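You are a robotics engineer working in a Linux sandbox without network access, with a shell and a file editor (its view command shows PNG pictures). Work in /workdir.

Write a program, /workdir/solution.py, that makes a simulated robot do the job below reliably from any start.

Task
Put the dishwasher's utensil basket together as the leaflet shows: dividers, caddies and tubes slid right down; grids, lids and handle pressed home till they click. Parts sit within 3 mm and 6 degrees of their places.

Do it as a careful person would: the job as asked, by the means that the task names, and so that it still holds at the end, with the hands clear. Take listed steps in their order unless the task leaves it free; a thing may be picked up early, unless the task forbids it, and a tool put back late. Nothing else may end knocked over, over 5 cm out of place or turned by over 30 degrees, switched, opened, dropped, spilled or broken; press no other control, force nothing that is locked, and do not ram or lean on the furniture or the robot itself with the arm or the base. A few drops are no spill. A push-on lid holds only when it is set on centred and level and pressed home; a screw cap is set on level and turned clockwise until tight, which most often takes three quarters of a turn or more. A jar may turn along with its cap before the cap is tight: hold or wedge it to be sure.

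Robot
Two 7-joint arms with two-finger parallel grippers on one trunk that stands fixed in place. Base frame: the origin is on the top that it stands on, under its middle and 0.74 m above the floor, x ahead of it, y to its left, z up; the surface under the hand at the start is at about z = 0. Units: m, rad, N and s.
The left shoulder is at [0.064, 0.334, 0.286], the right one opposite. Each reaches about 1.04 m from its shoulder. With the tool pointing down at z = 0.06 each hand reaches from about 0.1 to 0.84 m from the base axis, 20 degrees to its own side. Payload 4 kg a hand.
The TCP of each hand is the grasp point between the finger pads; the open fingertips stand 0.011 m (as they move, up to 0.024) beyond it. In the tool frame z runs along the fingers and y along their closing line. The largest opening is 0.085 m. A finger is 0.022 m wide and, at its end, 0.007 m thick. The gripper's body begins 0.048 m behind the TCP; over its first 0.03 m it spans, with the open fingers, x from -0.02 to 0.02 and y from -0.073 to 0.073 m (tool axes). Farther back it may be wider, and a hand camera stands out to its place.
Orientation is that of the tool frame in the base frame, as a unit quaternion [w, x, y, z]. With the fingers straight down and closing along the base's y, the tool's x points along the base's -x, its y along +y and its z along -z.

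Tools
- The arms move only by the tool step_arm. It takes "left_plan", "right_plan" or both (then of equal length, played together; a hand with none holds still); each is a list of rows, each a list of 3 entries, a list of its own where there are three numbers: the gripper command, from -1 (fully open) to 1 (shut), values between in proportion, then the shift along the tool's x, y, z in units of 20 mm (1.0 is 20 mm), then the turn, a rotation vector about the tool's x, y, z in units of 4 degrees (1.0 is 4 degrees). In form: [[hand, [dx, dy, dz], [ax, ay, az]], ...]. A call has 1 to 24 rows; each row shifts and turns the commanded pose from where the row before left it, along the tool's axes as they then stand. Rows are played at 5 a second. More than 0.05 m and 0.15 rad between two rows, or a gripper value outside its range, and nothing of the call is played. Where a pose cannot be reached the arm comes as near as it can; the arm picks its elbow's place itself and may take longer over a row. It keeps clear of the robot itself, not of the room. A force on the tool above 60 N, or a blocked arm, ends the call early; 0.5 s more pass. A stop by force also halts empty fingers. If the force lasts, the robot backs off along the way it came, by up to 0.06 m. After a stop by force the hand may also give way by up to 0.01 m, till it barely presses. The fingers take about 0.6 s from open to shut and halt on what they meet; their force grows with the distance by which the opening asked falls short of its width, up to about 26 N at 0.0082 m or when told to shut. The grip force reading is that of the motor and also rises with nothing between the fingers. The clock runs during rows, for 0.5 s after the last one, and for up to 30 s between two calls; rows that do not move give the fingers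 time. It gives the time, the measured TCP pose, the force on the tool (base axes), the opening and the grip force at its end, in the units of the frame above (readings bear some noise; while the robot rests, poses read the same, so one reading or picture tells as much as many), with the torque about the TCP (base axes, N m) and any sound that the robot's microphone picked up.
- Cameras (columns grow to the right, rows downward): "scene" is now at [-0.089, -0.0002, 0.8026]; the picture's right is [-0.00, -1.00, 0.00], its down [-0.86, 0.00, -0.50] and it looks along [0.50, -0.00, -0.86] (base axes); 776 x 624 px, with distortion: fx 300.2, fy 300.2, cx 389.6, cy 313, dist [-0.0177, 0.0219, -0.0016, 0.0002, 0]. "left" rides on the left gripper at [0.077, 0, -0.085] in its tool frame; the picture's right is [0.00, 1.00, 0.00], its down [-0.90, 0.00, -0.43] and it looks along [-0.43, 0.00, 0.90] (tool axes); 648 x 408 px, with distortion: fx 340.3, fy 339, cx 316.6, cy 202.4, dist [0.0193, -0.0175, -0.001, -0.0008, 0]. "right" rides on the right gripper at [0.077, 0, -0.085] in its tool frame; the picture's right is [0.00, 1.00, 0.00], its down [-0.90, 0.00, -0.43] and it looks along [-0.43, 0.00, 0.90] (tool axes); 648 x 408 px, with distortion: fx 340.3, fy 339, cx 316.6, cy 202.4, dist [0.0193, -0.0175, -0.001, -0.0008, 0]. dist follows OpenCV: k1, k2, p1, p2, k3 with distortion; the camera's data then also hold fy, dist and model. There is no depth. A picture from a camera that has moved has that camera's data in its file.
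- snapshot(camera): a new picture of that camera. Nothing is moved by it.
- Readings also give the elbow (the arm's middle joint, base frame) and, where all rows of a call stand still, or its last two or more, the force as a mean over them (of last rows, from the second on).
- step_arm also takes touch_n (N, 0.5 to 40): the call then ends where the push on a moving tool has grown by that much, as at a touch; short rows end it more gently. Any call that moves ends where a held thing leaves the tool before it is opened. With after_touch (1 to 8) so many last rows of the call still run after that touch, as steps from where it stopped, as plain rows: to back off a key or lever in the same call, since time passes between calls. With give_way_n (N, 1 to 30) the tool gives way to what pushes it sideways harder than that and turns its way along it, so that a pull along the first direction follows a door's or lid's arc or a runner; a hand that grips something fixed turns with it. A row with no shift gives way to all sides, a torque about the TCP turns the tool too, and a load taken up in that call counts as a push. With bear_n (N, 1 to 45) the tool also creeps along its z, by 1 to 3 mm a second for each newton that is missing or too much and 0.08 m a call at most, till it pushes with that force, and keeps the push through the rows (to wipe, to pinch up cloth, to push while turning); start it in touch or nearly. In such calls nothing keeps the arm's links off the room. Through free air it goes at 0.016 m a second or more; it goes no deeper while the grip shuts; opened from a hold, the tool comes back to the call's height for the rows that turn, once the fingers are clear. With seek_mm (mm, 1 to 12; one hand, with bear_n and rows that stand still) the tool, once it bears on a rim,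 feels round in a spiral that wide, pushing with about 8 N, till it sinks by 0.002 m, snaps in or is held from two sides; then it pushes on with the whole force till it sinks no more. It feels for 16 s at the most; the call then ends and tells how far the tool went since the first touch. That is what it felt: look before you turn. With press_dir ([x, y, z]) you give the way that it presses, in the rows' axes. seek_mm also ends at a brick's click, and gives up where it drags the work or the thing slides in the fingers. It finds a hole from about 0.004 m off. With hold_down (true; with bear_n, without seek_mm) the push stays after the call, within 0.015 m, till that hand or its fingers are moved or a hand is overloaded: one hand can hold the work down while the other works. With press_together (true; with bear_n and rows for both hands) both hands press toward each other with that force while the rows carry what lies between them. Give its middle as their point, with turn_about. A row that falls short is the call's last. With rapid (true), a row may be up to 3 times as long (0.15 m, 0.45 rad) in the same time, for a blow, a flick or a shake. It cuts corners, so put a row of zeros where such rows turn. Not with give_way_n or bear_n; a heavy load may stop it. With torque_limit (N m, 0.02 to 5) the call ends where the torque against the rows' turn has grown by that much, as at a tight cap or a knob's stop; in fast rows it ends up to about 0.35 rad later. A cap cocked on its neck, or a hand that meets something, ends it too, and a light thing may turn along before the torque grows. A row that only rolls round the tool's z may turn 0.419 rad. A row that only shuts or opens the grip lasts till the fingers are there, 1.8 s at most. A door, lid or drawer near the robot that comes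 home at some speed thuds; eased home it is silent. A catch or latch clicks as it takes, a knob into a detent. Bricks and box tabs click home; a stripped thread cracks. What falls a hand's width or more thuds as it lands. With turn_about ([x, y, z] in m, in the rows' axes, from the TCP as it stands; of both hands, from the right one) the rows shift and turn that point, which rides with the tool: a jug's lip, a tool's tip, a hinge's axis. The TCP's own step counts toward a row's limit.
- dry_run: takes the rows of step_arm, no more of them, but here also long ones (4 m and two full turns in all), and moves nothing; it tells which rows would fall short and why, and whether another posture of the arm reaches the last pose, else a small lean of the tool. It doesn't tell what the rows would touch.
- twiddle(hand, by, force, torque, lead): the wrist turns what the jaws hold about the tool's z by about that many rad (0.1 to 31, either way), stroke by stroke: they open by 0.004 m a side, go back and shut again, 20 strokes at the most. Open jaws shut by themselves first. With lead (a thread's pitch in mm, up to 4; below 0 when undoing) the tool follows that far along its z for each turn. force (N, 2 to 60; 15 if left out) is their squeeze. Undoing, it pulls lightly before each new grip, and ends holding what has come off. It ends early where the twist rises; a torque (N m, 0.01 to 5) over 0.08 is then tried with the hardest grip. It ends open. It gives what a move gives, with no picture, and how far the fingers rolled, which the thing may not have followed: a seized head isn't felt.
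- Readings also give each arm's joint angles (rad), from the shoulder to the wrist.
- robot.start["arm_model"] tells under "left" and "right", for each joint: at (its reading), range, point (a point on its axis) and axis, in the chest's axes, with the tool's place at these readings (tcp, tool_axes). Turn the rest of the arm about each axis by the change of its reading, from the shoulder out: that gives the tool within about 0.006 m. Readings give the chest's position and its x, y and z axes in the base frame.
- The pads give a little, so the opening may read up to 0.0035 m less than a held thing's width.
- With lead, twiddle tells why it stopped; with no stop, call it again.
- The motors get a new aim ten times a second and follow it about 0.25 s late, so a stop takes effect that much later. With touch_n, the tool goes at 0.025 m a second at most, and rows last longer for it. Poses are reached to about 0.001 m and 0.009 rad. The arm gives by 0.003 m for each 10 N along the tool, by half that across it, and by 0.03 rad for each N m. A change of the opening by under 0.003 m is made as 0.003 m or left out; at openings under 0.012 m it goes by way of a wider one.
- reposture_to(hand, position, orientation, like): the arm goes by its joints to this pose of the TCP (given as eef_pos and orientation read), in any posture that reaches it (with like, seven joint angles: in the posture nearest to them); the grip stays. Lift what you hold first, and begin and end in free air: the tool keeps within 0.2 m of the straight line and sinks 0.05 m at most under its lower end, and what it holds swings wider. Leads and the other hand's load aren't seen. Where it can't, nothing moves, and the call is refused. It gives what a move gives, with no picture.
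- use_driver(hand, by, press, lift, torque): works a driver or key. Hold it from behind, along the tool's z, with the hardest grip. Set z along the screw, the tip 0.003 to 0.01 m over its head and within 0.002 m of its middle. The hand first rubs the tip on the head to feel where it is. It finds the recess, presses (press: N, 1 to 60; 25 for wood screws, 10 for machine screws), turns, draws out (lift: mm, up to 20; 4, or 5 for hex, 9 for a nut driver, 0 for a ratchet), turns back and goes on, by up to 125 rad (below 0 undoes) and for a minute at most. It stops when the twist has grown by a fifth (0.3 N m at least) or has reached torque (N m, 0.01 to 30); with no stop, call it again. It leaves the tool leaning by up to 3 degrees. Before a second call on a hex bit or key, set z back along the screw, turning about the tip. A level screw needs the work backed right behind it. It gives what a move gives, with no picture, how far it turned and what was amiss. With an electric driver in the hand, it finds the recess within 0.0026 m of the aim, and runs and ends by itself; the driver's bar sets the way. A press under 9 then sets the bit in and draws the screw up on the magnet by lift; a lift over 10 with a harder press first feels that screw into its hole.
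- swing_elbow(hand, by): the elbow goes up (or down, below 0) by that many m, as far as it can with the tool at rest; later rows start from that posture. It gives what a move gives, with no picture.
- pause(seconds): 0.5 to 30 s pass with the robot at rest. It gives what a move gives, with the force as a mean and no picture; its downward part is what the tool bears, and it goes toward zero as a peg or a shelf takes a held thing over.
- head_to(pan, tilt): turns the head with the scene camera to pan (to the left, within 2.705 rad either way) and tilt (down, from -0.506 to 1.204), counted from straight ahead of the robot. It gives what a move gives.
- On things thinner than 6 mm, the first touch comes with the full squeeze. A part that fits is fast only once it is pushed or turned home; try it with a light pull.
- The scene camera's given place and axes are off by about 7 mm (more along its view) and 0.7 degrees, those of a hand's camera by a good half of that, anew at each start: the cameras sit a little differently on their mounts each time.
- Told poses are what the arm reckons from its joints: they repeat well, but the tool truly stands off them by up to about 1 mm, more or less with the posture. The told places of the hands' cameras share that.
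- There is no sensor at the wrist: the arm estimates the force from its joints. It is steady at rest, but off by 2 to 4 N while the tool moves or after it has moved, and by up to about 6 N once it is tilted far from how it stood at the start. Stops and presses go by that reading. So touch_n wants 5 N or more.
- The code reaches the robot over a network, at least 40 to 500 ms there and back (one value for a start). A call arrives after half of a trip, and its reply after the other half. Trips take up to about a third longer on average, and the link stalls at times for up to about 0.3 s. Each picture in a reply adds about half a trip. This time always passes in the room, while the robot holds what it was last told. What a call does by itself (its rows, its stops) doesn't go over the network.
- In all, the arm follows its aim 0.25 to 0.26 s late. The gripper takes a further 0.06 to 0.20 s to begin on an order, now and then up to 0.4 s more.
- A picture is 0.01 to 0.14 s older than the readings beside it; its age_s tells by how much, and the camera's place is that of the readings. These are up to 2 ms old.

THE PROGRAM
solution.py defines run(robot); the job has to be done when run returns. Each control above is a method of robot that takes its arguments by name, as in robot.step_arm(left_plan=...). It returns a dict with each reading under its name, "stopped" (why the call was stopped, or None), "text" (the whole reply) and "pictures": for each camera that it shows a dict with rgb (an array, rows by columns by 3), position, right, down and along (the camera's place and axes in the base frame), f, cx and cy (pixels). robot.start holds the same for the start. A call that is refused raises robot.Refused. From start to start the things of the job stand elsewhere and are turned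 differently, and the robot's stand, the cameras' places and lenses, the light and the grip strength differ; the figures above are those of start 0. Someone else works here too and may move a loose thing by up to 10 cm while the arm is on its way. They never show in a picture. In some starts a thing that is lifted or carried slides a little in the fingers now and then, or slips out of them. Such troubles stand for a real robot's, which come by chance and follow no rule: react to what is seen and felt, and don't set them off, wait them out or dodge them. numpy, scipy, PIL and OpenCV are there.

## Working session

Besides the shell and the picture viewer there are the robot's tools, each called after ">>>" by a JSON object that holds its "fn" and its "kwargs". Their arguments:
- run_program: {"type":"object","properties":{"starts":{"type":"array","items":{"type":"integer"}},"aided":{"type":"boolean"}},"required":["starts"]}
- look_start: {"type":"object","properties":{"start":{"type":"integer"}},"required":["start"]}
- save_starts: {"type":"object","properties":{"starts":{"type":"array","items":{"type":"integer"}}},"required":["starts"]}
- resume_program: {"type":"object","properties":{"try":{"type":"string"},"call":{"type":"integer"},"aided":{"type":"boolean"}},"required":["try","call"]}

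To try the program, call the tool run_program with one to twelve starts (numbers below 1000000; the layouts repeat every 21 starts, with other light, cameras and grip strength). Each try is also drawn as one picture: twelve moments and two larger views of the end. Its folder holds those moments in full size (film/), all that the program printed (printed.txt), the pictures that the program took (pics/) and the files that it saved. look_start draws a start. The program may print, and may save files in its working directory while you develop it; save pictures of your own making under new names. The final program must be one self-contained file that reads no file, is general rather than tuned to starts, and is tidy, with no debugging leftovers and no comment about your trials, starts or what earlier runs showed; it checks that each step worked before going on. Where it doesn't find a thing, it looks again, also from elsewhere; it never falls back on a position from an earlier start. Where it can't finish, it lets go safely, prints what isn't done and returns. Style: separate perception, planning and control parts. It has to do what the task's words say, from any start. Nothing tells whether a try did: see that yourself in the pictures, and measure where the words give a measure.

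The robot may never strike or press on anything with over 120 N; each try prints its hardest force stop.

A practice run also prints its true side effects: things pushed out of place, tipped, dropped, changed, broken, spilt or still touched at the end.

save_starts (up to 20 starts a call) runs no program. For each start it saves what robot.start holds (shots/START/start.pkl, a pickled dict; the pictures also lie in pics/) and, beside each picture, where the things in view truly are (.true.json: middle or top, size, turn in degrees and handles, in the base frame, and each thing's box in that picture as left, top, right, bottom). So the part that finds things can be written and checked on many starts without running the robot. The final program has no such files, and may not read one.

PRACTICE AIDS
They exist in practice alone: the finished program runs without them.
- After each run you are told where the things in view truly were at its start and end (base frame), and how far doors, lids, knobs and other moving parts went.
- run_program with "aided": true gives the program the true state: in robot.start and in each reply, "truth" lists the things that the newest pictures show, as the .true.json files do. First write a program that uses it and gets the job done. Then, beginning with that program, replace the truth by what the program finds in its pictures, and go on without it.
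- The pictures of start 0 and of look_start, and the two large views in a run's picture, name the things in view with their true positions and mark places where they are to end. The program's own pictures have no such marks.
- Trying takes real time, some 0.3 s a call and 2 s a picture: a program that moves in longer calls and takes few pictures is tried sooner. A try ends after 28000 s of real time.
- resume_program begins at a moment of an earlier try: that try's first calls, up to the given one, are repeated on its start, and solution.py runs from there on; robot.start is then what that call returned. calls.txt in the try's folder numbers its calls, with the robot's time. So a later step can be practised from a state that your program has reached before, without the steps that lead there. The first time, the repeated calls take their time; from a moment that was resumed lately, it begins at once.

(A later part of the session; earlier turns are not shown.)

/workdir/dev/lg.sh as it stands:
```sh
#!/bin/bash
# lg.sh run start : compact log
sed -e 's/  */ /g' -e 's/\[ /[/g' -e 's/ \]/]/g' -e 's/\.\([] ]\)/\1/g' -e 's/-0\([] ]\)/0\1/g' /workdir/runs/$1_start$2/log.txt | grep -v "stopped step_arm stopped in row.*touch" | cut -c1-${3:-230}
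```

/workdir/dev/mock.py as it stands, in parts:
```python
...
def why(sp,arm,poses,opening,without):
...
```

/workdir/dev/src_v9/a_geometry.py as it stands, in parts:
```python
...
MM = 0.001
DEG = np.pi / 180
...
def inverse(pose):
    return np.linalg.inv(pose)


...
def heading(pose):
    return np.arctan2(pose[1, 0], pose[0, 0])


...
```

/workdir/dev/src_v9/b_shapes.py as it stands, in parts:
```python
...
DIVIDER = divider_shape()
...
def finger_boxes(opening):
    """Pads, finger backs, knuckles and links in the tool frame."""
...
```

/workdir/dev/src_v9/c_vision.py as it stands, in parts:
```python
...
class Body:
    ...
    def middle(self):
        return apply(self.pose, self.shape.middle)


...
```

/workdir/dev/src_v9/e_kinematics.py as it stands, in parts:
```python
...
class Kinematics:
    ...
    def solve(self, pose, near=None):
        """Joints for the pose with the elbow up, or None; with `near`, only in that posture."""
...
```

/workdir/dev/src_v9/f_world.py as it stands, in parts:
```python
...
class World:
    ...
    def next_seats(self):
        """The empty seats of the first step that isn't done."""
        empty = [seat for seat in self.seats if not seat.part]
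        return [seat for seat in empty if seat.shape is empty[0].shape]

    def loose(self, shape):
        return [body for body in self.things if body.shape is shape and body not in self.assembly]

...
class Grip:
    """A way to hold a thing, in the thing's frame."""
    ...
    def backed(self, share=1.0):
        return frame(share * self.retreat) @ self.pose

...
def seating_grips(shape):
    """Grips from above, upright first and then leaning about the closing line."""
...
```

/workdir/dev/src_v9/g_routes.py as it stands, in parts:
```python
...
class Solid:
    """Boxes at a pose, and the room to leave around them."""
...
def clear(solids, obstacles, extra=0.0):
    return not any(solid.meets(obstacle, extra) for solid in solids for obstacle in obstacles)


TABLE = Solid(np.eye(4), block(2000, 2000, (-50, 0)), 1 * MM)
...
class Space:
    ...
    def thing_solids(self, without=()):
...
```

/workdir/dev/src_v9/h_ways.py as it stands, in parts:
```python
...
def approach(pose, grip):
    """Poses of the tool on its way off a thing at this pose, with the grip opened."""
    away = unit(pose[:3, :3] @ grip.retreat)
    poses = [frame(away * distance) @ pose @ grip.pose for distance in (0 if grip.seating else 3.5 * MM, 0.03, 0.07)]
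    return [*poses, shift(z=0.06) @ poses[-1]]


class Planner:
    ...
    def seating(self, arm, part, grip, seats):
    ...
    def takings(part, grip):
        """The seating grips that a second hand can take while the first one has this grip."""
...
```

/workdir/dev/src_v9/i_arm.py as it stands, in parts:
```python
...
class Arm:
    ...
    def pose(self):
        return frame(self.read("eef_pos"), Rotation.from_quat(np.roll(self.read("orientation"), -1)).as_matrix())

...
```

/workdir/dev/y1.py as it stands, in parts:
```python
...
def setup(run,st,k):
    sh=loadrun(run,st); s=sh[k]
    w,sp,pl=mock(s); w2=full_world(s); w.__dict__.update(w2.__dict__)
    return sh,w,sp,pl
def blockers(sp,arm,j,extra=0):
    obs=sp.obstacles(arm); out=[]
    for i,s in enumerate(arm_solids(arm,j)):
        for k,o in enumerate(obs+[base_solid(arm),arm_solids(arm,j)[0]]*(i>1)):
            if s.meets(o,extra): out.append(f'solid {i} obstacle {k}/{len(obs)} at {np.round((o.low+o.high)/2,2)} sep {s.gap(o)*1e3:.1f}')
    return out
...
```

```bash
cd /workdir/dev; cat src/i_arm.py src/j_scout.py src/e_kinematics.py; cat y1.py
```

```text
from h_ways import *  #DEV


# ======================================================================
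# Control: one arm
# ======================================================================

TOUCH = 8.0


class Trouble(Exception):
    """A step didn't work at this place; the job looks there and tries anew."""

    def __init__(self, text, place=None):
        super().__init__(text)
        self.place = place


class Arm:
    def __init__(self, robot, readings, name):
        self.robot, self.readings, self.name = robot, readings, name
        chest = frame(readings["chest position"], np.transpose(readings["chest axes"]))
        self.kinematics = Kinematics(readings["arm_model"][name], chest)
        self.load, self.grip = None, None       # the body in the fingers, and how it is held
        self.command, self.clicked = -1.0, False
        self.mount, self.camera = np.eye(4), np.eye(4)
        told = self.picture().told
        self.aim, self.camera = self.pose, inverse(self.pose) @ told

    def read(self, key):
        return np.array(self.readings[f"{self.name}_{key}"])

    @property
    def pose(self):
        return frame(self.read("eef_pos"), Rotation.from_quat(np.roll(self.read("orientation"), -1)).as_matrix())

    @property
    def joints(self):
        return self.read("joint angles")

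    @property
    def opening(self):
        return float(self.read("opening"))

    @property
    def held(self):
        """The load's pose in the tool frame."""
        return inverse(self.grip.pose)

    def has_between_pads(self, width):
        return max(0.4 * width, width - 6 * MM) < self.opening < width + 3 * MM

    def call(self, control, **arguments):
        """Runs one of the robot's controls; tells why it stopped short, or None."""
        reply = getattr(self.robot, control)(**arguments)
        self.readings.update(reply)
        self.clicked |= any(sound in str(reply.get("heard")) for sound in ("snap", "click"))
        note_reply(self, control, arguments, reply)  #LOG
        if reply["stopped"]:
            self.aim = self.pose
        if self.load:
            self.load.pose = self.pose @ self.held
            if self.opening < self.grip.width and not self.has_between_pads(self.grip.width):
                lost, self.load = self.load, None
                raise Slipped(lost)
        return reply["stopped"]

    def play(self, rows, **options):
        return self.call("step_arm", **{f"{self.name}_plan": rows}, **options)

    def move(self, *goals, stride=25 * MM, **options):
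        """Goes straight from goal to goal; tells why it stopped short, or None."""
        poses = [self.aim]
        for goal in goals:
            start = poses[-1]
            distance, angle = gap_between(start, goal)
            count = int(max(distance, angle * 0.2) / stride - 1e-6) + 1
            poses += [blend(start, goal, (k + 1) / count) for k in range(count)]
        steps = [inverse(before) @ after for before, after in zip(poses, poses[1:])]
        rows = [[self.command, (step[:3, 3] / 0.02).tolist(), (rotation_vector(step) / (4 * DEG)).tolist()]
                for step in steps]
        for first in range(0, len(rows), 24):
            self.aim = poses[min(first + 24, len(rows))]
            stopped = self.play(rows[first:first + 24], **options)
            if stopped:
                return stopped
        return None

    def feel(self, *goals, stride=5 * MM, touch=TOUCH):
        """Like move, but slowly and only up to a touch."""
        return self.move(*goals, stride=stride, touch_n=touch)

    def rise(self, height, **options):
        return self.move(shift(z=height) @ self.aim, **options)

    def swing(self, joints, goal):
        """Goes by the joints to the goal; tells why it stopped short, or None."""
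        orientation = np.roll(Rotation.from_matrix(goal[:3, :3]).as_quat(), 1)
        start, self.aim = self.aim, goal
        try:
            return self.call("reposture_to", hand=self.name, position=goal[:3, 3].tolist(),
                             orientation=orientation.tolist(), like=joints.tolist())
        except self.robot.Refused as refusal:
            note("refused", refusal)  #LOG
            self.aim = start
            return str(refusal)

    def set_fingers(self, opening):
        command = float(np.clip(1 - 2 * opening / WIDEST, -1, 1))
        if command != self.command:
            self.command = command
            self.play([[command, [0, 0, 0], [0, 0, 0]]] * 3)

    def press(self, limit):
        """Pushes down, from a touch, till a click or that force, and eases off again; gives the lowest pose."""
        start, depth = self.aim, 0.0
        while not self.clicked and abs(self.read("ft_force")[2]) < limit and depth < 24 * MM:
            depth += 2 * MM
            self.rise(-2 * MM, stride=1 * MM)
        lowest = self.pose
        self.move(shift(z=2 * MM) @ start, stride=4 * MM)
        return lowest

    def picture(self):
        self.call("pause", seconds=0.5)
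        reply = self.robot.snapshot(camera=self.name)
        view = View(reply["pictures"][self.name], self.mount)
        view.tool = view.told @ inverse(self.camera)
        note_picture(self, reply, view)  #LOG
        return view


class Slipped(Trouble):
    def __init__(self, body):
        super().__init__(f"the {body.shape.name} slipped out of the fingers", body.middle * (1, 1, 0))
        self.body = body


# ======================================================================
# Control: getting about
# ======================================================================

class Pilot:
    def __init__(self, space):
        self.space = space

    def travel(self, arm, goal):
        """Takes the hand up, across and down to the goal."""
        distance, angle = gap_between(arm.aim, goal)
        if not (distance < 0.05 and angle < 0.25 and self.space.goes_straight(arm, goal)):
            self.swing_to(arm, self.space.raised(arm, goal))
        for _ in range(2):
            if np.allclose(arm.aim, goal) or not arm.feel(goal, touch=10.0):
                break
        distance, angle = gap_between(arm.pose, goal)
        if distance > 5 * MM or angle > 3 * DEG:
            arm.rise(20 * MM)
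            raise Trouble(f"the {arm.name} hand was held up on its way", goal[:3, 3])

    def swing_to(self, arm, goal):
        lifted = self.space.raised(arm, arm.aim, arm.joints)
        if lifted is not arm.aim:
            arm.move(lifted)
        for pieces in (1, 2, 5):
            route = self.space.route(arm, goal)
            note_route(arm, route)  #LOG
            if route is None:
                break
            legs = zip([arm.joints, *route], route)
            route = [joints for ends in legs for joints in np.linspace(*ends, pieces + 1)[1:]]
            poses = [*(arm.kinematics.forward(joints)[0] for joints in route[:-1]), goal]
            if not any(map(arm.swing, route, poses)):
                return
        raise Trouble(f"the {arm.name} arm finds no way to its goal")

    def park(self, arm):
        if gap_between(arm.aim, park_pose(arm))[0] > 0.01:
            self.travel(arm, park_pose(arm))

    def make_way_for(self, arm):
        """Parks the other arm; if this one hems that in, this one first."""
        other = self.space.other(arm)
        try:
            self.park(other)
        except Slipped:
            raise
        except Trouble:
            self.park(arm)
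            self.park(other)

    def picture(self, arm):
        """A picture from where the hand is, with the robot's own parts marked as hiding."""
        view, other = arm.picture(), self.space.other(arm)
        view.blinds = [(view.tool, finger_boxes(arm.opening)), (other.pose, hand_boxes(other.opening))]
        for each in self.space.arms:
            base = base_solid(each)
            view.blinds += [*each.kinematics.links(each.joints), (base.pose, base.boxes)]
        return view

    def picture_from(self, arm, pose):
        self.travel(arm, pose)
        return self.picture(arm)
from i_arm import *  #DEV


# ======================================================================
# Control: finding out where things are
# ======================================================================

WORK_AREA = np.array([[0.0, -0.62], [0.6, 0.8]])
SURVEY = {"left": ((0.62, -90), (0.40, -90), (0.18, -90), (0.36, 90)),
          "right": ((-0.46, 90), (-0.24, 90), (-0.02, 90), (-0.15, -90))}
PARTS = (CADDY, TUBE, SPOON_GRID, FORK_GRID, LID, DIVIDER, HANDLE)


class Scout:
    def __init__(self, world, space, pilot):
        self.world, self.space, self.pilot = world, space, pilot
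        self.azimuth = 0.0

    def sweep(self, x):
        """Pictures of the whole table, by hand."""
        views = {}
        for arm in self.space.arms:
            self.pilot.make_way_for(arm)
            arm.set_fingers(WIDEST)
            poses = [shift(x, y, 0.32) @ turn(z=yaw * DEG) @ DOWN for y, yaw in SURVEY[arm.name]]
            views[arm] = [self.pilot.picture_from(arm, pose) for pose in poses
                          if self.space.reachable(arm, pose, self.space.obstacles(arm))]
        return views

    def first_look(self):
        for x in (0.34, 0.42, 0.28):
            views = self.sweep(x)
            found = find(sum(views.values(), []), BASKET, [], WORK_AREA, 1, spread=STANDING, view_spread=UNCALIBRATED)
            if found:
                break
        else:
            raise Trouble("the basket is nowhere to be seen")
        self.world.basket, self.world.things = found[0], found
        close = [view for arm in self.space.arms[::-1] for view in self.calibrate_camera(arm, views[arm])]
        turn_basket_right(close, self.world.basket)
        note("basket", MATCH)  #LOG
        self.take_stock(sum(views.values(), close), WORK_AREA)
        self.space.unknown = []

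    def calibrate_camera(self, arm, earlier):
        """Finds the error of the camera's mount from views of the basket, and gives those views."""
        self.pilot.make_way_for(arm)
        basket = self.world.basket
        front = heading(basket.pose) + np.pi / 2 * np.sign(np.sin(heading(basket.pose)))
        for farther in (0, 0.03, 0.06):
            poses = [self.space.viewpoint(arm, basket.middle, front + turned * DEG, elevation * DEG, distance + farther)
                     for turned, elevation, distance in ((0, 48, 0.33), (90, 58, 0.3), (180, 82, 0.27), (270, 58, 0.3))]
            views = self.pictures_from(arm, [pose for pose in poses if pose is not None])
            mount = calibrate(views, basket) if len(views) > 2 else None
            note("mount", arm.name, len(views), mount is not None and tw(np.eye(4), mount))  #LOG
            if mount is not None:
                arm.mount = mount
                for view in earlier:
                    view.pose = view.told @ mount
                return views
        raise Trouble(f"the {arm.name} camera doesn't make out the basket")

    def views_of(self, point, count=4):
        """Pictures of a place from several sides, which are not the same as last time."""
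        self.azimuth += 35 * DEG
        sides = [(self.azimuth + turned * DEG, elevation * DEG) for elevation in (62, 78)
                 for turned in (0, 180, 90, 270, 45, 225, 135, 315)]
        plans = {}
        for arm in [arm for arm in self.space.arms if not arm.load]:
            obstacles = self.space.obstacles(arm, parked=True)
            poses = (look_pose(arm, point, *side, 0.33) for side in sides)
            plans[arm] = list(islice((pose for pose in poses if self.space.reachable(arm, pose, obstacles)), count))
        arm = max(plans, key=lambda arm: len(plans[arm]) - abs(np.linalg.norm(point - arm.kinematics.shoulder) - 0.5))
        if not plans[arm]:
            raise Trouble("no camera gets near enough to the place")
        self.pilot.make_way_for(arm)
        arm.set_fingers(WIDEST)
        return self.pictures_from(arm, plans[arm])

    def pictures_from(self, arm, poses):
        by_wrist_roll = sorted(poses, key=lambda pose: arm.kinematics.solve(pose)[6])
        return [self.pilot.picture_from(arm, pose) for pose in by_wrist_roll]

    def take_stock(self, views, area):
        """Adds the things that stand in the area and are not known yet."""
        things = self.world.things
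        if self.world.missing(LEAFLET):
            things += find(views, LEAFLET, things, area + ((0.3, 0), (0.2, 0)), 1, LEAFLET_LEAN, range(-40, 41, 5))
        for shape in (*PARTS[:4], TRAY, *PARTS[4:]):
            trays = self.world.loose(TRAY) if HANDLING.get(shape, COVER).plate else []
            for where in [*(area_around(tray.middle, 0.16) for tray in trays), area]:
                if self.world.missing(shape):
                    things += find(views, shape, things, where, self.world.missing(shape))
        note_world(self.world)  #LOG

    def recheck(self, views):
        """Follows the known things that these views show; forgets those that are gone or have to be found anew."""
        world = self.world
        held = [arm.load for arm in self.space.arms]
        if world.basket not in held and agreement(views, world.basket, world.things)[1] > 300:
            self.follow_basket(views)
        for body in [body for shape in (*PARTS, TRAY) for body in world.loose(shape) if body not in held]:
            seeing = best_views(views, body, world.things, 3)
            if seeing and share_in_sight(seeing, body, world.things) > 0.6:
                seen, merit = follow(seeing, body, world.things, STILL if is_upright(body) else LYING)
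                note("  recheck", body.shape.name, round(merit, 2), tw(body.pose, seen.pose))  #LOG
                if merit > (LIKELY if is_upright(body) else SURE):
                    body.pose = seen.pose
                elif body.shape is not TRAY:
                    world.things.remove(body)

    def follow_basket(self, views):
        world, basket = self.world, self.world.basket
        world.put(basket, levelled(basket.pose))
        others = [body for body in world.things if body not in world.assembly]
        body, merit = follow(views, basket, others, STANDING)
        if merit < SURE:
            poses = [basket.pose @ turn(z=yaw * DEG) for yaw in range(-45, 46, 5)]
            farther, farther_merit = locate(views, basket.shape, poses, 0.11, others, spread=STANDING)
            if farther_merit > merit + CLEARLY:
                body, merit = farther, farther_merit
        note("  follow basket", round(merit, 2), tw(basket.pose, body.pose), off_truth(body))  #LOG
        if merit > LIKELY:
            world.put(basket, body.pose)

    def add_missing(self, views, area):
        """Looks for the parts that are not accounted for, however they may lie."""
        world = self.world
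        if world.missing(DIVIDER):
            world.things += find_by_holes(views, world.things, area, world.missing(DIVIDER))
        for seat in world.next_seats():
            if world.missing(seat.shape):
                world.things += find_seated(views, seat.shape, world.host(seat).pose @ seat.pose, world.things)
        for shape in PARTS:
            if world.missing(shape):
                world.things += find_tumbled(views, shape, world.things, area, world.missing(shape))
        note_world(self.world)  #LOG

    def look_around(self, place):
        """Brings what is known about a place up to date."""
        views = self.views_of(np.array([*place[:2], 0.03]))
        self.recheck(views)
        self.add_missing(views, area_around(place, 0.2))

    def search_table(self, x):
        views = sum(self.sweep(x).values(), [])
        self.recheck(views)
        self.add_missing(views, WORK_AREA)
        self.take_stock(views, WORK_AREA)
from d_finding import *  #DEV


# ======================================================================
# Planning: the arms' reach
# ======================================================================

DOWN = turn(y=np.pi)


def euler_zyz(matrix):
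    tilt = np.arctan2(np.hypot(matrix[0, 2], matrix[1, 2]), matrix[2, 2])
    first = np.arctan2(matrix[1, 2], matrix[0, 2])
    rest = rotation((0, -tilt, 0)) @ rotation((0, 0, -first)) @ matrix
    last = heading(rest)
    return np.array([first, tilt, last]), np.array([wrap(first + np.pi), -tilt, wrap(last + np.pi)])


class Kinematics:
    """One arm, as a ball shoulder, an elbow and a ball wrist."""

    def __init__(self, model, chest):
        self.at, self.limits = np.array(model["at"]), np.array(model["range"])
        self.points = apply(chest, model["point"])
        self.axes = unit(model["axis"]) @ chest[:3, :3].T
        self.tool = chest @ frame(model["tcp"], squared_up(np.transpose(model["tool_axes"])))
        self.upright, points, axes = self.forward(np.zeros(7))
        self.signs = np.sign(axes.sum(1))
        self.shoulder = np.r_[points[0, :2], points[1, 2]]
        self.upper, self.fore, self.hand = np.diff([*points[1::2, 2], self.upright[2, 3]])

    def forward(self, joints):
        """The tool's pose, and a point on each joint's axis and its direction."""
        carried, points, axes = np.eye(4), [], []
        for point, axis, angle in zip(self.points, self.axes, joints - self.at):
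            points.append(apply(carried, point))
            axes.append(carried[:3, :3] @ axis)
            spin = rotation(axis * angle)
            carried = carried @ frame(point - spin @ point, spin)
        return carried @ self.tool, np.array(points), np.array(axes)

    def postures(self, pose, swivel):
        line = pose[:3, 3] - self.hand * pose[:3, 2] - self.shoulder
        cosine = (line @ line - self.upper ** 2 - self.fore ** 2) / (2 * self.upper * self.fore)
        if not -1 < cosine < np.cos(0.45):
            return
        elbow, bearing = np.arccos(cosine), np.arctan2(line[1], line[0])
        pitch = np.arccos(unit(line)[2]) - np.arctan2(self.fore * np.sin(elbow), self.upper + self.fore * cosine)
        upper = rotation(unit(line) * swivel) @ rotation((0, 0, bearing)) @ rotation((0, pitch, 0))
        shoulder = min(euler_zyz(upper), key=lambda angles: abs(angles[2])) if swivel else (bearing, pitch, 0)
        fore = upper @ rotation((0, elbow, 0))
        for wrist in euler_zyz(fore.T @ pose[:3, :3] @ self.upright[:3, :3].T):
            yield np.r_[shoulder, elbow, wrist] * self.signs

    def room(self, joints):
        """How far the joints are from their limits, the rolling ones counting for half."""
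        return np.min(np.minimum(joints - self.limits[:, 0], self.limits[:, 1] - joints) / (2, 1, 2, 1, 2, 1, 2))

    def solve(self, pose, near=None):
        """Joints for the pose with the elbow up, or None; with `near`, only in that posture."""
        for swivel in (0, 0.3, -0.3):
            for joints in self.postures(pose, swivel):
                like = abs(joints[4]) < 2.0 if near is None else np.abs(joints - near)[4:].max() < 1.2
                if like and self.room(joints) > 0.04:
                    return joints
        return None

    def links(self, joints):
        """The upper arm and forearm as boxes."""
        _, points, axes = self.forward(joints)
        return [(frame(points[k], np.column_stack([axes[k], np.cross(along, axes[k]), along])),
                 block(55, 50, (-45, length / MM + 45))[None])
                for k, length in ((1, self.upper), (3, self.fore))
                for along in [axes[k + 1] * self.signs[k + 1]]]
from mock import *
from v2 import full_world
np.set_printoptions(precision=2,suppress=True)
def setup(run,st,k):
    sh=loadrun(run,st); s=sh[k]
    w,sp,pl=mock(s); w2=full_world(s); w.__dict__.update(w2.__dict__)
    return sh,w,sp,pl
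def blockers(sp,arm,j,extra=0):
    obs=sp.obstacles(arm); out=[]
    for i,s in enumerate(arm_solids(arm,j)):
        for k,o in enumerate(obs+[base_solid(arm),arm_solids(arm,j)[0]]*(i>1)):
            if s.meets(o,extra): out.append(f'solid {i} obstacle {k}/{len(obs)} at {np.round((o.low+o.high)/2,2)} sep {s.gap(o)*1e3:.1f}')
    return out
if __name__=='__main__':
  for st,k in ((17,275),(18,95),(19,125)):
    sh,w,sp,pl=setup(21,st,k)
    t=time.time(); pick,spot,poses=pl.pouring(); arm=pick.arm; print(st,'basket',w.basket.middle,heading(w.basket.pose)/DEG,arm.name,spot,time.time()-t)
    o=sp.other(arm); o.joints=o.kinematics.solve(park_pose(o))
    goal=sp.raised(arm,w.basket.pose@pick.grip.backed()); j=arm.kinematics.solve(goal)
    print(' goal',goal[:3,3],goal[:3,2],j,j is not None and blockers(sp,arm,j), 'from',arm.joints)
    print(' route',sp.route(arm,goal))
    arm.load,arm.grip,arm.opening=w.basket,pick.grip,0.003
    arm.joints=arm.kinematics.solve(sp.raised(arm,w.basket.pose@pick.grip.pose)); print(' lifted',arm.joints)
    goal=sp.raised(arm,poses[0]@pick.grip.pose); j=arm.kinematics.solve(goal)
    print(' goal',goal[:3,3],goal[:3,2],j,j is not None and blockers(sp,arm,j)); print(' route',sp.route(arm,goal))
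```

```bash
cd /workdir/dev; ./lg.sh 037 5 220 | uniq | sed -n 1,140p; cat mock.py v2.py
```

```text
 132.9 c42 p13 mount right 4 [-1.2 -1.9 -8.9 0 0.3 0.2]
 132.9 c42 p13 route right 2
 168.9 c56 p17 mount left 4 [5.7 1.8 -4.4 -0.1 0.3 0.1]
 168.9 c56 p17 basket [(np.float64(0.295458266901719), 220), (np.float64(0.5562452542109383), 308)]
 168.9 c56 p17 world basket(436,137,50|-82) leaflet(591,52,132|-0) caddy(248,365,39|-85) caddy(257,451,38|50) tube(457,-190,44|-179) tube(456,-270,44|180) spoon grid(370,-152,18|90) spoon grid(246,-229,19|-90) fork grid(
 168.9 c56 p17 slide basket left [0 -40 0 0 0 0]
 224.4 c64 p18 gripped 0.0067 [-0.2 0.5 0.2 -0.2 0 0.2]
 232.0 c69 p19 slid 0.76 [0.6 -0.4 0 0 0 -0.2]
 232.0 c69 p19 == divider left from [0.399 0.47 0.053] seat lean 0 cost 0.0
 235.6 c71 p19 route left 3
 243.8 c77 p20 see divider 0.63 [-0.1 -0.6 0.2 -0.3 -0.2 0.2] truth[0.5, 0.1, 0.7, -0.0] tilt 0
 251.1 c80 p20 gripped 0.0029 [0.1 -0.6 -0.3 0.2 0 0]
 252.6 c81 p20 -> seat [0.052 0 0.004] 0 0.0
 266.1 c84 p20 watcher [0.49 -0.09 0.27]
 269.5 c88 p22 work [0.75 0.72] held [0.3 0.3 0.1 0 0.3 0.2] host [-0.2 0.9 0.1 0 0 0.1]
 276.9 c90 p22 short left step_arm [0.2 -0.5 31.1 -0.2 -0.2 0.1] [0.59 0.49 0 1.38 -0.05 1.33 -0.72] 
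 281.8 c92 p22 INJECT at rim
 281.8 c94 p22 INJECT divider [0.438 0.202 0.16]
 286.7 c95 p22 TROUBLE the divider slipped out of the fingers
 318.3 c108 p26 follow basket 0.69 [0.2 -0.7 -0.3 0 0 -0.1] truth[0.9, -0.5, -0.3, 0.0] tilt 0
 318.3 c108 p26 recheck caddy 0.64 [-0.2 -0.1 -0.2 0.2 0 -0.1]
 318.3 c108 p26 recheck caddy 0.6 [-0.3 0 0.2 0.1 0 0.2]
 318.3 c108 p26 recheck tube 0.56 [0.2 0.6 -0.1 0.3 0 1.7]
 318.3 c108 p26 recheck fork grid 0.58 [0.7 0 -0.4 0.6 -0.3 -0.5]
 318.3 c108 p26 recheck divider 0.8 [0.3 -1.3 0.3 0.1 0 0.4]
 318.3 c108 p26 recheck handle 0.63 [-0.6 0.7 0.2 -1.5 0.2 0.1]
 318.3 c108 p26 by holes 0.83 [0.355 0.273 0.014] 0 truth[1.0, -0.3, 2.2, 0.4] tilt 90
 318.3 c108 p26 world basket(437,97,50|-82) leaflet(591,52,132|-0) caddy(248,364,39|-86) caddy(257,451,38|50) tube(457,-190,44|-177) tube(456,-270,44|180) spoon grid(370,-152,18|90) spoon grid(246,-229,19|-90) fork grid(
 318.3 c108 p26 == divider left from [0.355 0.273 0.014] PINCH83 lean 15 cost 5.3
 340.7 c112 p27 see divider 0.85 [-0.6 0.1 0.2 -0.3 -0.7 -0.2] truth[0.4, -0.0, 1.8, -2.6] tilt 90
 353.9 c117 p27 gripped 0.082 [-0.1 3 1.9 0.3 -0.3 -0.1]
 355.4 c118 p27 -> HANDOVER [0.363 0.034 0.236] -96 -1.4
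 378.0 c129 p30 see divider 0.67 [0.5 0.7 -0.7 -0.1 0.6 -0.6] truth[-0.8, 1.2, 0.2, -0.4] tilt 45
 384.9 c132 p30 stopped step_arm stopped in row 1 (left hand): the held thing left the tool; the commanded pose is now the measured one [-0.8 0.5 -1.4]
 384.9 c132 p30 gripped 0.0029 [1 -1.3 -2.4 -0.2 -0.2 0.3]
 388.6 c134 p30 short left step_arm [1 1.8 2.3 0.1 0.3 -0.1] [0.29 0.12 0.03 1.86 -0.84 1.18 -1.38] 
 388.6 c134 p30 -> seat [0.052 0 0.004] 0 0.0
 402.9 c137 p30 watcher [0.45 0.19 0.27]
 406.2 c141 p32 work [0.73 0.69] held [0.2 0.5 -2.5 0.1 1.1 -0.2] host [0 -0.6 0.1 0 0 -0.2]
 413.4 c146 p34 work [0.73 0.7] held [0.1 0.4 0.7 0.1 -0.1 -0.2] host [-0.3 0.2 0.1 0 0 0]
 413.4 c146 p34 miss [0.3 1.9 -0.9 0.1 0.3 0]
 419.1 c151 p36 work [0.71 0.69] held [0 0.4 0.9 0.1 0 -0.2] host [-0.2 -0.2 0.1 0 0 0]
 419.1 c151 p36 miss [0.2 0 0 0.1 0.3 0]
 428.4 c153 p36 entry None [0 -0.6 88.2 0.2 -0.1 -0.1]
 437.1 c155 p36 down 0.7 [0.5 -0.4 1.6]
 444.2 c161 p38 seat 0.43 [-0.1 0 -0.5 0 0 -0.2] truth[0.7, -1.1, -0.6, -0.1] tilt 0
 444.2 c161 p38 == divider left from [0.395 0.394 0.053] PINCH3 lean 20 cost 2.2
 453.2 c163 p38 route left 2
 462.9 c168 p39 see divider 0.56 [-9.7 2.7 -0.1 0 0.2 0.3] truth[-8.9, 1.5, 1.1, 0.3] tilt 0
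 466.6 c171 p40 see divider 0.59 [1.3 -0.3 0.1 -0.1 0.3 -0.1] truth[-7.4, 1.2, 1.1, 0.1] tilt 0
 474.5 c174 p40 gripped 0.0029 [-0.2 -0.4 0.3 -0.4 0.1 0]
 476.1 c175 p40 -> HANDOVER [0.352 -0.004 0.223] -19 -0.0
 478.3 c176 p40 route left 2
 488.8 c181 p41 route right None
 488.8 c181 p41 TROUBLE the right arm finds no way to its goal
 488.8 c181 p41 -> HANDOVER [0.352 -0.004 0.223] -19 -0.0
 491.2 c183 p42 route right None
 491.2 c183 p42 TROUBLE the right arm finds no way to its goal
 491.2 c183 p42 -> HANDOVER [0.352 -0.004 0.223] -19 -0.0
 493.6 c185 p43 route right None
 493.6 c185 p43 TROUBLE the right arm finds no way to its goal
 493.6 c185 p43 -> HANDOVER [0.352 -0.004 0.223] -19 -0.0
 496.1 c187 p44 route right None
 496.1 c187 p44 TROUBLE the right arm finds no way to its goal
 496.1 c187 p44 -> HANDOVER [0.352 -0.004 0.223] -19 -0.0
 498.4 c189 p45 route right None
 498.4 c189 p45 TROUBLE the right arm finds no way to its goal
 498.4 c189 p45 -> HANDOVER [0.352 -0.004 0.223] -19 -0.0
 500.8 c191 p46 route right None
 500.8 c191 p46 TROUBLE the right arm finds no way to its goal
 500.8 c191 p46 -> HANDOVER [0.352 -0.004 0.223] -19 -0.0
 503.2 c193 p47 route right None
 503.2 c193 p47 TROUBLE the right arm finds no way to its goal
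 503.2 c193 p47 -> HANDOVER [0.352 -0.004 0.223] -19 -0.0
 505.4 c195 p48 route right None
 505.4 c195 p48 TROUBLE the right arm finds no way to its goal
 505.4 c195 p48 -> HANDOVER [0.352 -0.004 0.223] -19 -0.0
 507.7 c197 p49 route right None
 507.7 c197 p49 TROUBLE the right arm finds no way to its goal
 507.7 c197 p49 -> HANDOVER [0.352 -0.004 0.223] -19 -0.0
 510.1 c199 p50 route right None
 510.1 c199 p50 TROUBLE the right arm finds no way to its goal
 510.1 c199 p50 -> HANDOVER [0.352 -0.004 0.223] -19 -0.0
 512.4 c201 p51 route right None
 512.4 c201 p51 TROUBLE the right arm finds no way to its goal
 512.4 c201 p51 -> HANDOVER [0.352 -0.004 0.223] -19 -0.0
 514.7 c203 p52 route right None
 514.7 c203 p52 TROUBLE the right arm finds no way to its goal
 514.7 c203 p52 -> HANDOVER [0.352 -0.004 0.223] -19 -0.0
 517.0 c205 p53 route right None
 517.0 c205 p53 TROUBLE the right arm finds no way to its goal
 517.0 c205 p53 -> HANDOVER [0.352 -0.004 0.223] -19 -0.0
 519.3 c207 p54 route right None
 519.3 c207 p54 TROUBLE the right arm finds no way to its goal
 519.3 c207 p54 -> HANDOVER [0.352 -0.004 0.223] -19 -0.0
 521.7 c209 p55 route right None
 521.7 c209 p55 TROUBLE the right arm finds no way to its goal
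 521.7 c209 p55 -> HANDOVER [0.352 -0.004 0.223] -19 -0.0
 524.0 c211 p56 route right None
 524.0 c211 p56 TROUBLE the right arm finds no way to its goal
 524.0 c211 p56 -> HANDOVER [0.352 -0.004 0.223] -19 -0.0
 526.4 c213 p57 route right None
 526.4 c213 p57 TROUBLE the right arm finds no way to its goal
 526.4 c213 p57 -> HANDOVER [0.352 -0.004 0.223] -19 -0.0
 528.6 c215 p58 route right None
 528.6 c215 p58 TROUBLE the right arm finds no way to its goal
 528.6 c215 p58 -> HANDOVER [0.352 -0.004 0.223] -19 -0.0
 531.0 c217 p59 route right None
 531.0 c217 p59 TROUBLE the right arm finds no way to its goal
 531.0 c217 p59 -> HANDOVER [0.352 -0.004 0.223] -19 -0.0
 533.4 c219 p60 route right None
 533.4 c219 p60 TROUBLE the right arm finds no way to its goal
 533.4 c219 p60 -> HANDOVER [0.352 -0.004 0.223] -19 -0.0
 535.7 c221 p61 route right None
 535.7 c221 p61 TROUBLE the right arm finds no way to its goal
 535.7 c221 p61 -> HANDOVER [0.352 -0.004 0.223] -19 -0.0
 538.0 c223 p62 route right None
 538.0 c223 p62 TROUBLE the right arm finds no way to its goal
 538.0 c223 p62 -> HANDOVER [0.352 -0.004 0.223] -19 -0.0
 540.3 c225 p63 route right None
 540.3 c225 p63 TROUBLE the right arm finds no way to its goal
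 540.3 c225 p63 -> HANDOVER [0.352 -0.004 0.223] -19 -0.0
 542.6 c227 p64 route right None
 542.6 c227 p64 TROUBLE the right arm finds no way to its goal
 542.6 c227 p64 -> HANDOVER [0.352 -0.004 0.223] -19 -0.0
 544.9 c229 p65 route right None
 544.9 c229 p65 TROUBLE the right arm finds no way to its goal
 544.9 c229 p65 -> HANDOVER [0.352 -0.004 0.223] -19 -0.0
 547.2 c231 p66 route right None
 547.2 c231 p66 TROUBLE the right arm finds no way to its goal
 547.2 c231 p66 -> HANDOVER [0.352 -0.004 0.223] -19 -0.0
 549.6 c233 p67 route right None
 549.6 c233 p67 TROUBLE the right arm finds no way to its goal
 549.6 c233 p67 -> HANDOVER [0.352 -0.004 0.223] -19 -0.0
 551.9 c235 p68 route right None
 551.9 c235 p68 TROUBLE the right arm finds no way to its goal
 551.9 c235 p68 -> HANDOVER [0.352 -0.004 0.223] -19 -0.0
 554.3 c237 p69 route right None
 554.3 c237 p69 TROUBLE the right arm finds no way to its goal
 554.3 c237 p69 -> HANDOVER [0.352 -0.004 0.223] -19 -0.0
from sh import *
class MockArm:
    def __init__(s,name,shot):
        s.name=name; s.kinematics=KIN[name]; s.joints=np.array(shot['joints'][name]); s.opening=shot['openings'][name]; s.load=None; s.grip=None
        s.pose=s.aim=s.kinematics.forward(s.joints)[0]
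        s.camera=frame((0.077,0,-0.085),squared_up(np.column_stack([[0,1,0],[-0.9,0,-0.43],[-0.43,0,0.9]])))
    @property
    def held(s): return inverse(s.grip.pose)
def mock(shot):
    w=World(); w.things=world_of(shot); w.basket=w.things[0]
    sp=Space(w,[MockArm(n,shot) for n in ('left','right')]); sp.unknown=[]
    return w,sp,Planner(w,sp)
def why(sp,arm,poses,opening,without):
    obs=sp.obstacles(arm,without,parked=True); j=None
    for n,pose in enumerate(poses):
        j=arm.kinematics.solve(pose,j)
        if j is None: return f'no ik at {n}'
        for i,s in enumerate(arm_solids(arm,j,opening)):
            for k,o in enumerate(obs+[base_solid(arm)]*(i>1)):
                if s.meets(o): return f'pose {n} solid {i} obstacle {k}/{len(obs)} at {np.round((o.low+o.high)/2,2)} sep {s.gap(o)*1e3:.1f}'
    return 'ok'
from sh import *
from f_world import *
np.set_printoptions(precision=1)
def full_world(s):
    w=World(); w.things=world_of(s); w.basket=w.things[0]
    for seat,f in zip(w.seats,s['seats']):
        if f:
            if HANDLING[seat.shape].railed:
                seat.part=min([b for b in w.things if b.shape.name==seat.shape.name],key=lambda b:np.linalg.norm(b.pose[:3,3]-(w.basket.pose@seat.pose)[:3,3]))
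            else:
                p=Body(seat.shape,w.host(seat).pose@seat.pose); w.things.append(p); w.fill(seat,p)
    return w
if __name__=='__main__':
  sh=loadrun(15,int(sys.argv[1])); last=-10
  for k in range(17,len(sh)-1):
    a,b=sh[k],sh[k+1]
    if a['load'] and b['cam']!=a['cam'] and k>last+6:
        last=k
        w=full_world(a); vs=[view_of(a),view_of(b)]; before=[v.pose for v in vs]; p0=w.basket.pose
        ag=[agreement([v],w.basket,w.things)[0] for v in vs]
        fit(vs,{w.basket:Play(p0,STANDING)},w.things[1:],[(0.1*MM,)*3+(0.0003,)*3,(2*MM,)*3+(0.006,)*3],reaches=(3,3,2,1.5))
        m=w.basket.middle
        e=apply(vs[1].pose@inverse(before[1]),m)-m
        print(k,a['load'],a['cam'],np.round(ag,2).tolist(),np.round([agreement([v],w.basket,w.things)[0] for v in vs],2).tolist(),'basket',tw(p0,w.basket.pose),'cam',tw(np.eye(4),inverse(before[1])@vs[1].pose),'at basket',e/MM)
```

```bash
cd /workdir/dev; grep -n "world" ../runs/037_start5/log.txt | head -3 | cut -c1-700; cat > y5.py <<'E'
from y1 import *
sh,w,sp,pl=setup(37,5,38)
for b in w.things: print(b.shape.name, np.round(b.middle,3), round(heading(b.pose)/DEG), np.round(b.pose[2,:3],2))
d=[b for b in w.loose(DIVIDER)]
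print(len(d))
for part in d:
  for g in seating_grips(DIVIDER)[:6]:
    poses=approach(part.pose,g)
    around=[TABLE,*sp.thing_solids([part])]
    print('fing',clear([Solid(poses[0], finger_boxes(g.width))], around), [why(sp,a,poses,g.opening,[part]) for a in sp.arms], [bool(pl.seating(a,part,g,w.next_seats())) for a in sp.arms])
E
python3 y5.py; python3 sh.py 37 5 "[20,24,39,40]"
```

```text
5: 168.9 c56 p17 world basket(436,137,50|-82) leaflet(591,52,132|-0) caddy(248,365,39|-85) caddy(257,451,38|50) tube(457,-190,44|-179) tube(456,-270,44|180) spoon grid(370,-152,18|90) spoon grid(246,-229,19|-90) fork grid(245,-308,18|-90) fork grid(144,-151,13|164) tray(341,-231,4|90) tray(335,399,4|86) caddy lid(360,-308,17|-90) caddy lid(360,-230,17|-90) divider(399,470,53|87) divider(394,395,53|-93) handle(391,320,81|-93)
28: 318.3 c108 p26 world basket(437,97,50|-82) leaflet(591,52,132|-0) caddy(248,364,39|-86) caddy(257,451,38|50) tube(457,-190,44|-177) tube(456,-270,44|180) spoon grid(370,-152,18|90) spoon grid(246,-229,19|-90) fork grid(245,-308,18|-90) fork grid(144,-151,13|163) tray(341,-231,4|90) tray(335,399,4|86) caddy lid(360,-308,17|-90) caddy lid(360,-230,17|-90) divider(395,394,53|-93) handle(390,322,81|-93) divider(355,273,14|87)
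basket [0.44 0.1  0.05] -82 [ 0. -0.  1.]
leaflet [0.59 0.05 0.13] 0 [-0.5   0.    0.87]
caddy [0.25 0.36 0.04] -86 [-0. -0.  1.]
caddy [0.26 0.45 0.04] 50 [0. 0. 1.]
tube [ 0.46 -0.19  0.04] -177 [-0.01 -0.01  1.  ]
tube [ 0.46 -0.27  0.04] 180 [-0. -0.  1.]
spoon grid [ 0.37 -0.15  0.02] 90 [-0. -0.  1.]
spoon grid [ 0.25 -0.23  0.02] -90 [ 0. -0.  1.]
fork grid [ 0.24 -0.31  0.02] -90 [ 0.07 -0.01  1.  ]
fork grid [ 0.14 -0.15  0.01] 163 [ 0.03 -0.02  1.  ]
tray [ 0.34 -0.23  0.  ] 90 [ 0.   -0.01  1.  ]
tray [0.34 0.4  0.  ] 86 [ 0.   -0.01  1.  ]
caddy lid [ 0.36 -0.31  0.02] -90 [0.02 0.01 1.  ]
caddy lid [ 0.36 -0.23  0.02] -90 [-0.01  0.01  1.  ]
divider [0.4  0.39 0.05] -93 [-0.01 -0.    1.  ]
handle [0.39 0.32 0.08] -93 [ 0.01 -0.    1.  ]
divider [0.45 0.04 0.05] -82 [ 0. -0.  1.]
2
fing True ['pose 0 solid 2 obstacle 20/24 at [0.39 0.32 0.08] sep 1.4', 'no ik at 0'] [True, True]
fing True ['pose 0 solid 2 obstacle 20/24 at [0.39 0.32 0.08] sep 1.4', 'no ik at 0'] [True, True]
fing True ['pose 0 solid 2 obstacle 20/24 at [0.39 0.32 0.08] sep -0.3', 'no ik at 0'] [True, True]
fing True ['pose 0 solid 2 obstacle 20/24 at [0.39 0.32 0.08] sep 0.5', 'no ik at 0'] [True, True]
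fing True ['pose 0 solid 2 obstacle 20/24 at [0.39 0.32 0.08] sep -0.2', 'no ik at 0'] [True, True]
fing True ['pose 0 solid 2 obstacle 20/24 at [0.39 0.32 0.08] sep -0.4', 'no ik at 0'] [True, True]
fing True ['ok', 'ok'] [True, True]
fing True ['ok', 'ok'] [True, True]
fing True ['ok', 'ok'] [True, True]
fing True ['ok', 'ok'] [True, True]
fing True ['ok', 'ok'] [True, True]
fing True ['ok', 'ok'] [True, True]
```

View /tmp/o.png

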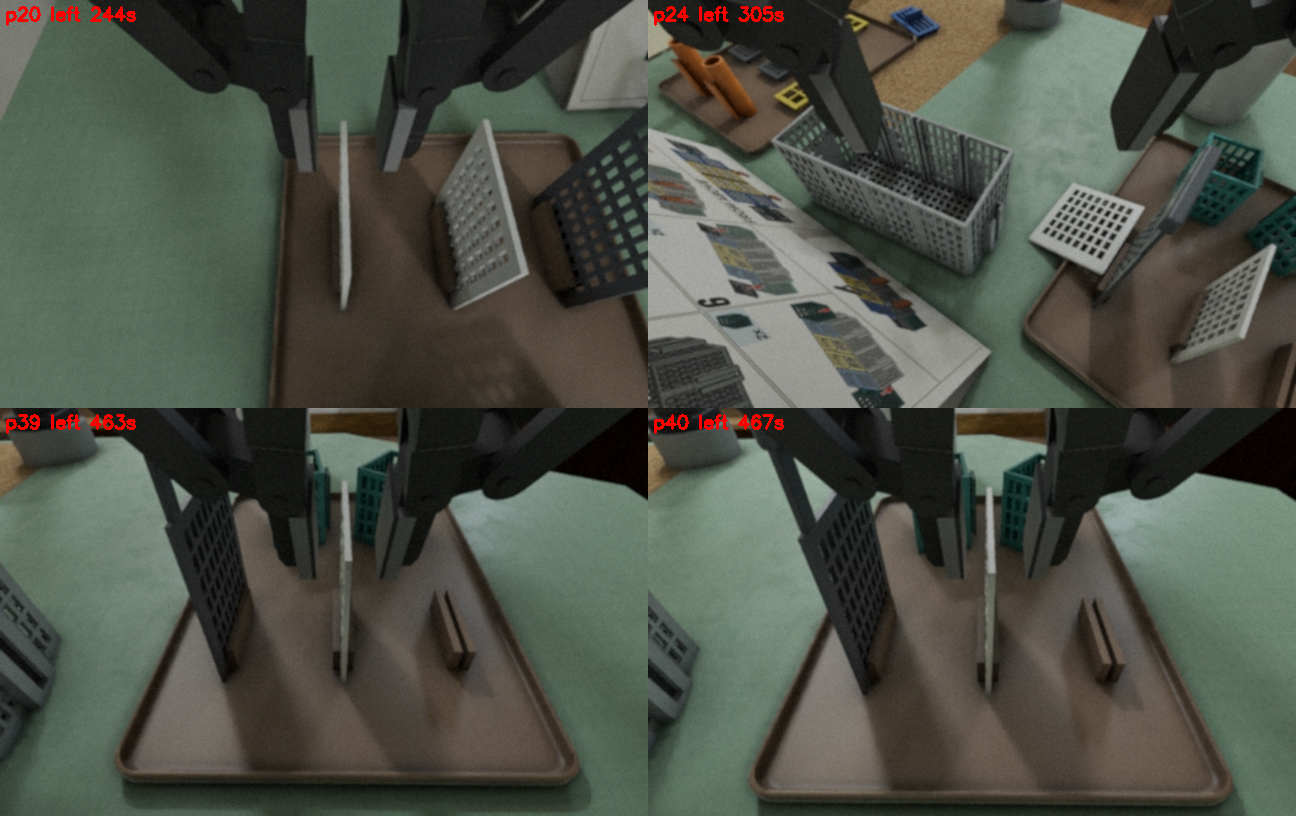

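```bash
cd /workdir/dev; sed -n 150,243p src/b_shapes.py; cat > y6.py <<'E'
from y1 import *
sh,w,sp,pl=setup(37,5,41)
s=sh[41]; print(s.keys(), s['load'])
part=[b for b in w.loose(DIVIDER)]
for b in part: print(b.middle)
L,R=sp.arms
part=max(part,key=lambda b:b.middle[2])
g=Grip(inverse(part.pose)@L.pose,3*MM,np.array([0,0,0.06]),0)
L.load,L.grip=part,g
print(np.round(g.pose,3))
for t in pl.takings(part,g):
    goal=part.pose@t.backed(2); R.opening=t.opening
    j=R.kinematics.solve(goal); print(np.round(t.pose[:3,2],2), j is not None and blockers(sp,R,j,-2*MM))
E
python3 y6.py
```

```text
            plain.append(block((slot - 5.4, slot + 5.4), (42 * side, 45 * side), (0, 100)))
            plain += [block((slot + 1.8 * k, slot + 5.4 * k), (38 * side, 42 * side), (0, 100)) for k in (-1, 1)]
        front = 52 * side
        plain.append(block((99 * side, 102 * side), 13.8, (0, 60)))
        plain.append(block((front - 13.8, front + 13.8), (-45, -42), (0, 60)))
        for k in (-1, 1):
            plain.append(block((102 * side, 109.3 * side), (11 * k, 13.8 * k), (0, 60)))
            plain.append(block((106.5 * side, 109.3 * side), (4.3 * k, 13.8 * k), (0, 60)))
            plain.append(block((front + 11 * k, front + 13.8 * k), (-52.3, -45), (0, 60)))
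            plain.append(block((front + 4.3 * k, front + 13.8 * k), (-52.3, -49.5), (0, 60)))
    return Shape("basket", "grey", plain, plates, spacing=6 * MM)


DIVIDER_HOLES = dict(y=holes(8, 8.67, 5.4), z=holes(6, 12.85, 9.9, 51))


def divider_shape():
    return Shape("divider", "white", [], [(block(1.5, 41.5, (0, 96)), DIVIDER_HOLES)])


def handle_shape():
    plate = block(1.5, 41.5, (0, 112.3)), dict(y=holes(8, 8.77, 5.9), z=holes(7, 13.4, 10.8, 59))
    posts = [block(1.5, (28.3 * side, 38 * side), (112.3, 144)) for side in (-1, 1)]
    bar = shift(0, -38 * MM, 149 * MM) @ turn(x=-np.pi / 2)
    return Shape("handle", "dark", posts, [plate]).add_rod(bar, 4 * MM, 76 * MM, flats=(1 * MM, 3 * MM))


def caddy_shape():
    rows, columns = holes(4, 14.77, 12, 37), holes(5, 8.57, 5.4)
    plates = [(block(25, 28, (0, 4)), dict(x=columns, y=holes(5, 9.76, 6.3)))]
    for side in (-1, 1):
        plates.append((block(25, (25 * side, 28 * side), (0, 70)), dict(x=columns, z=rows)))
        plates.append((block((22 * side, 25 * side), 28, (0, 70)), dict(y=columns, z=rows)))
    rail = [block((-29.2, -25), 4, (6, 59.5)), block((-32.3, -29.2), 10, (6, 59.5))]
    return Shape("caddy", "teal", rail, plates)


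def tube_shape():
    rail = [block((-16.2, -11), 4, (6, 59.5)), block((-19.3, -16.2), 10, (6, 59.5))]
    return Shape("tube", "orange", rail).add_rod(np.eye(4), 12 * MM, 80 * MM, bore=9 * MM)


def cover_shape(name, colour, half_x, half_y, pattern):
    """A grid or lid: a plate with a fin on top and two skirts below."""
    skirts = [block(half_x - 3.7, ((half_y - 6.5) * side, (half_y - 3.5) * side), (0, 8)) for side in (-1, 1)]
    plate = block(half_x, half_y, (8, 11)), pattern
    return Shape(name, colour, [*skirts, block(16.5, 3, (11, 25.8))], [plate], spacing=3 * MM)


def tray_shape():
    rims = [block((117 * side, 120 * side), 150, (3, 12)) for side in (-1, 1)]
    rims += [block(110, (157 * side, 160 * side), (3, 12)) for side in (-1, 1)]
    return Shape("tray", "brown", [block(117, 157, (0, 4)), *rims], spacing=10 * MM)


TRAY = tray_shape()
LEAFLET = Shape("leaflet", "grey", [block((0, 1), 210, (0, 297))], spacing=10 * MM)
LEAFLET_LEAN = turn(y=30 * DEG)
BASKET = basket_shape()
DIVIDER = divider_shape()
HANDLE = handle_shape()
CADDY = caddy_shape()
TUBE = tube_shape()
SPOON_GRID = cover_shape("spoon grid", "yellow", 23.5, 45, dict(x=holes(2, 17.9, 14.8), y=holes(4, 20, 17.3)))
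FORK_GRID = cover_shape("fork grid", "blue", 23.5, 45, dict(x=holes(4, 9, 5.65), y=holes(1, 0, 75.8)))
LID = cover_shape("caddy lid", "dark", 25, 28, dict(x=holes(6, 6.5, 3.15), y=holes(6, 7.5, 4.45)))


def fingertip(opening):
    """How far the fingertips stand beyond the TCP."""
    return np.sqrt(57.5 ** 2 - (opening / 2 / MM - 5.7) ** 2) * MM - 33 * MM


def finger_boxes(opening):
    """Pads, finger backs, knuckles and links in the tool frame."""
    gap, tip = opening / 2 / MM, fingertip(opening) / MM
    boxes = []
    for side in (-1, 1):
        span = lambda inner, outer: (side * inner, side * outer)
        boxes += [block(11.3, span(gap, gap + 7.5), (tip - 38, tip)),
                  block(8, span(gap, gap + 13.5), (tip - 44, tip - 4)),
                  block(14, span(gap + 3, gap + 19), (tip - 54, tip - 39)),
                  block(14, span(gap + 3, gap + 27), (tip - 56, tip - 46)),
                  block(20, span(max(gap - 8, 3), min(gap + 38, 73)), (tip - 72, tip - 52))]
    return np.array(boxes)


def hand_boxes(opening):
    """The fingers, the gripper's body, its camera and the wrist in the tool frame."""
    gap = opening / 2 / MM
    body = [block(19, 62 + 0.2 * gap, (-94, -66)), block(19, 54 + 0.45 * gap, (-66, -46)), block(37, 39, (-245, -97)),
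            block((-54, -28), 17, (-119, -80)), block((35, 97), 15, (-126, -80)),
            block((35, 80), 48, (-167, -136)), block(48, 48, (-355, -240))]
    return np.concatenate([finger_boxes(opening), body])
dict_keys(['position', 'right', 'down', 'along', 'f', 'cx', 'cy', 'fy', 'dist', 'model', 'age_s', 'rgb', 'cam', 'truth', 'tool', 'opening', 'mount', 'held', 'seats', 'load', 'joints', 'openings', 'world', 't']) divider
[0.36 0.   0.27]
[[-0.    1.   -0.   -0.  ]
 [ 0.94  0.   -0.34  0.04]
 [-0.34 -0.   -0.94  0.06]
 [ 0.    0.    0.    1.  ]]
```

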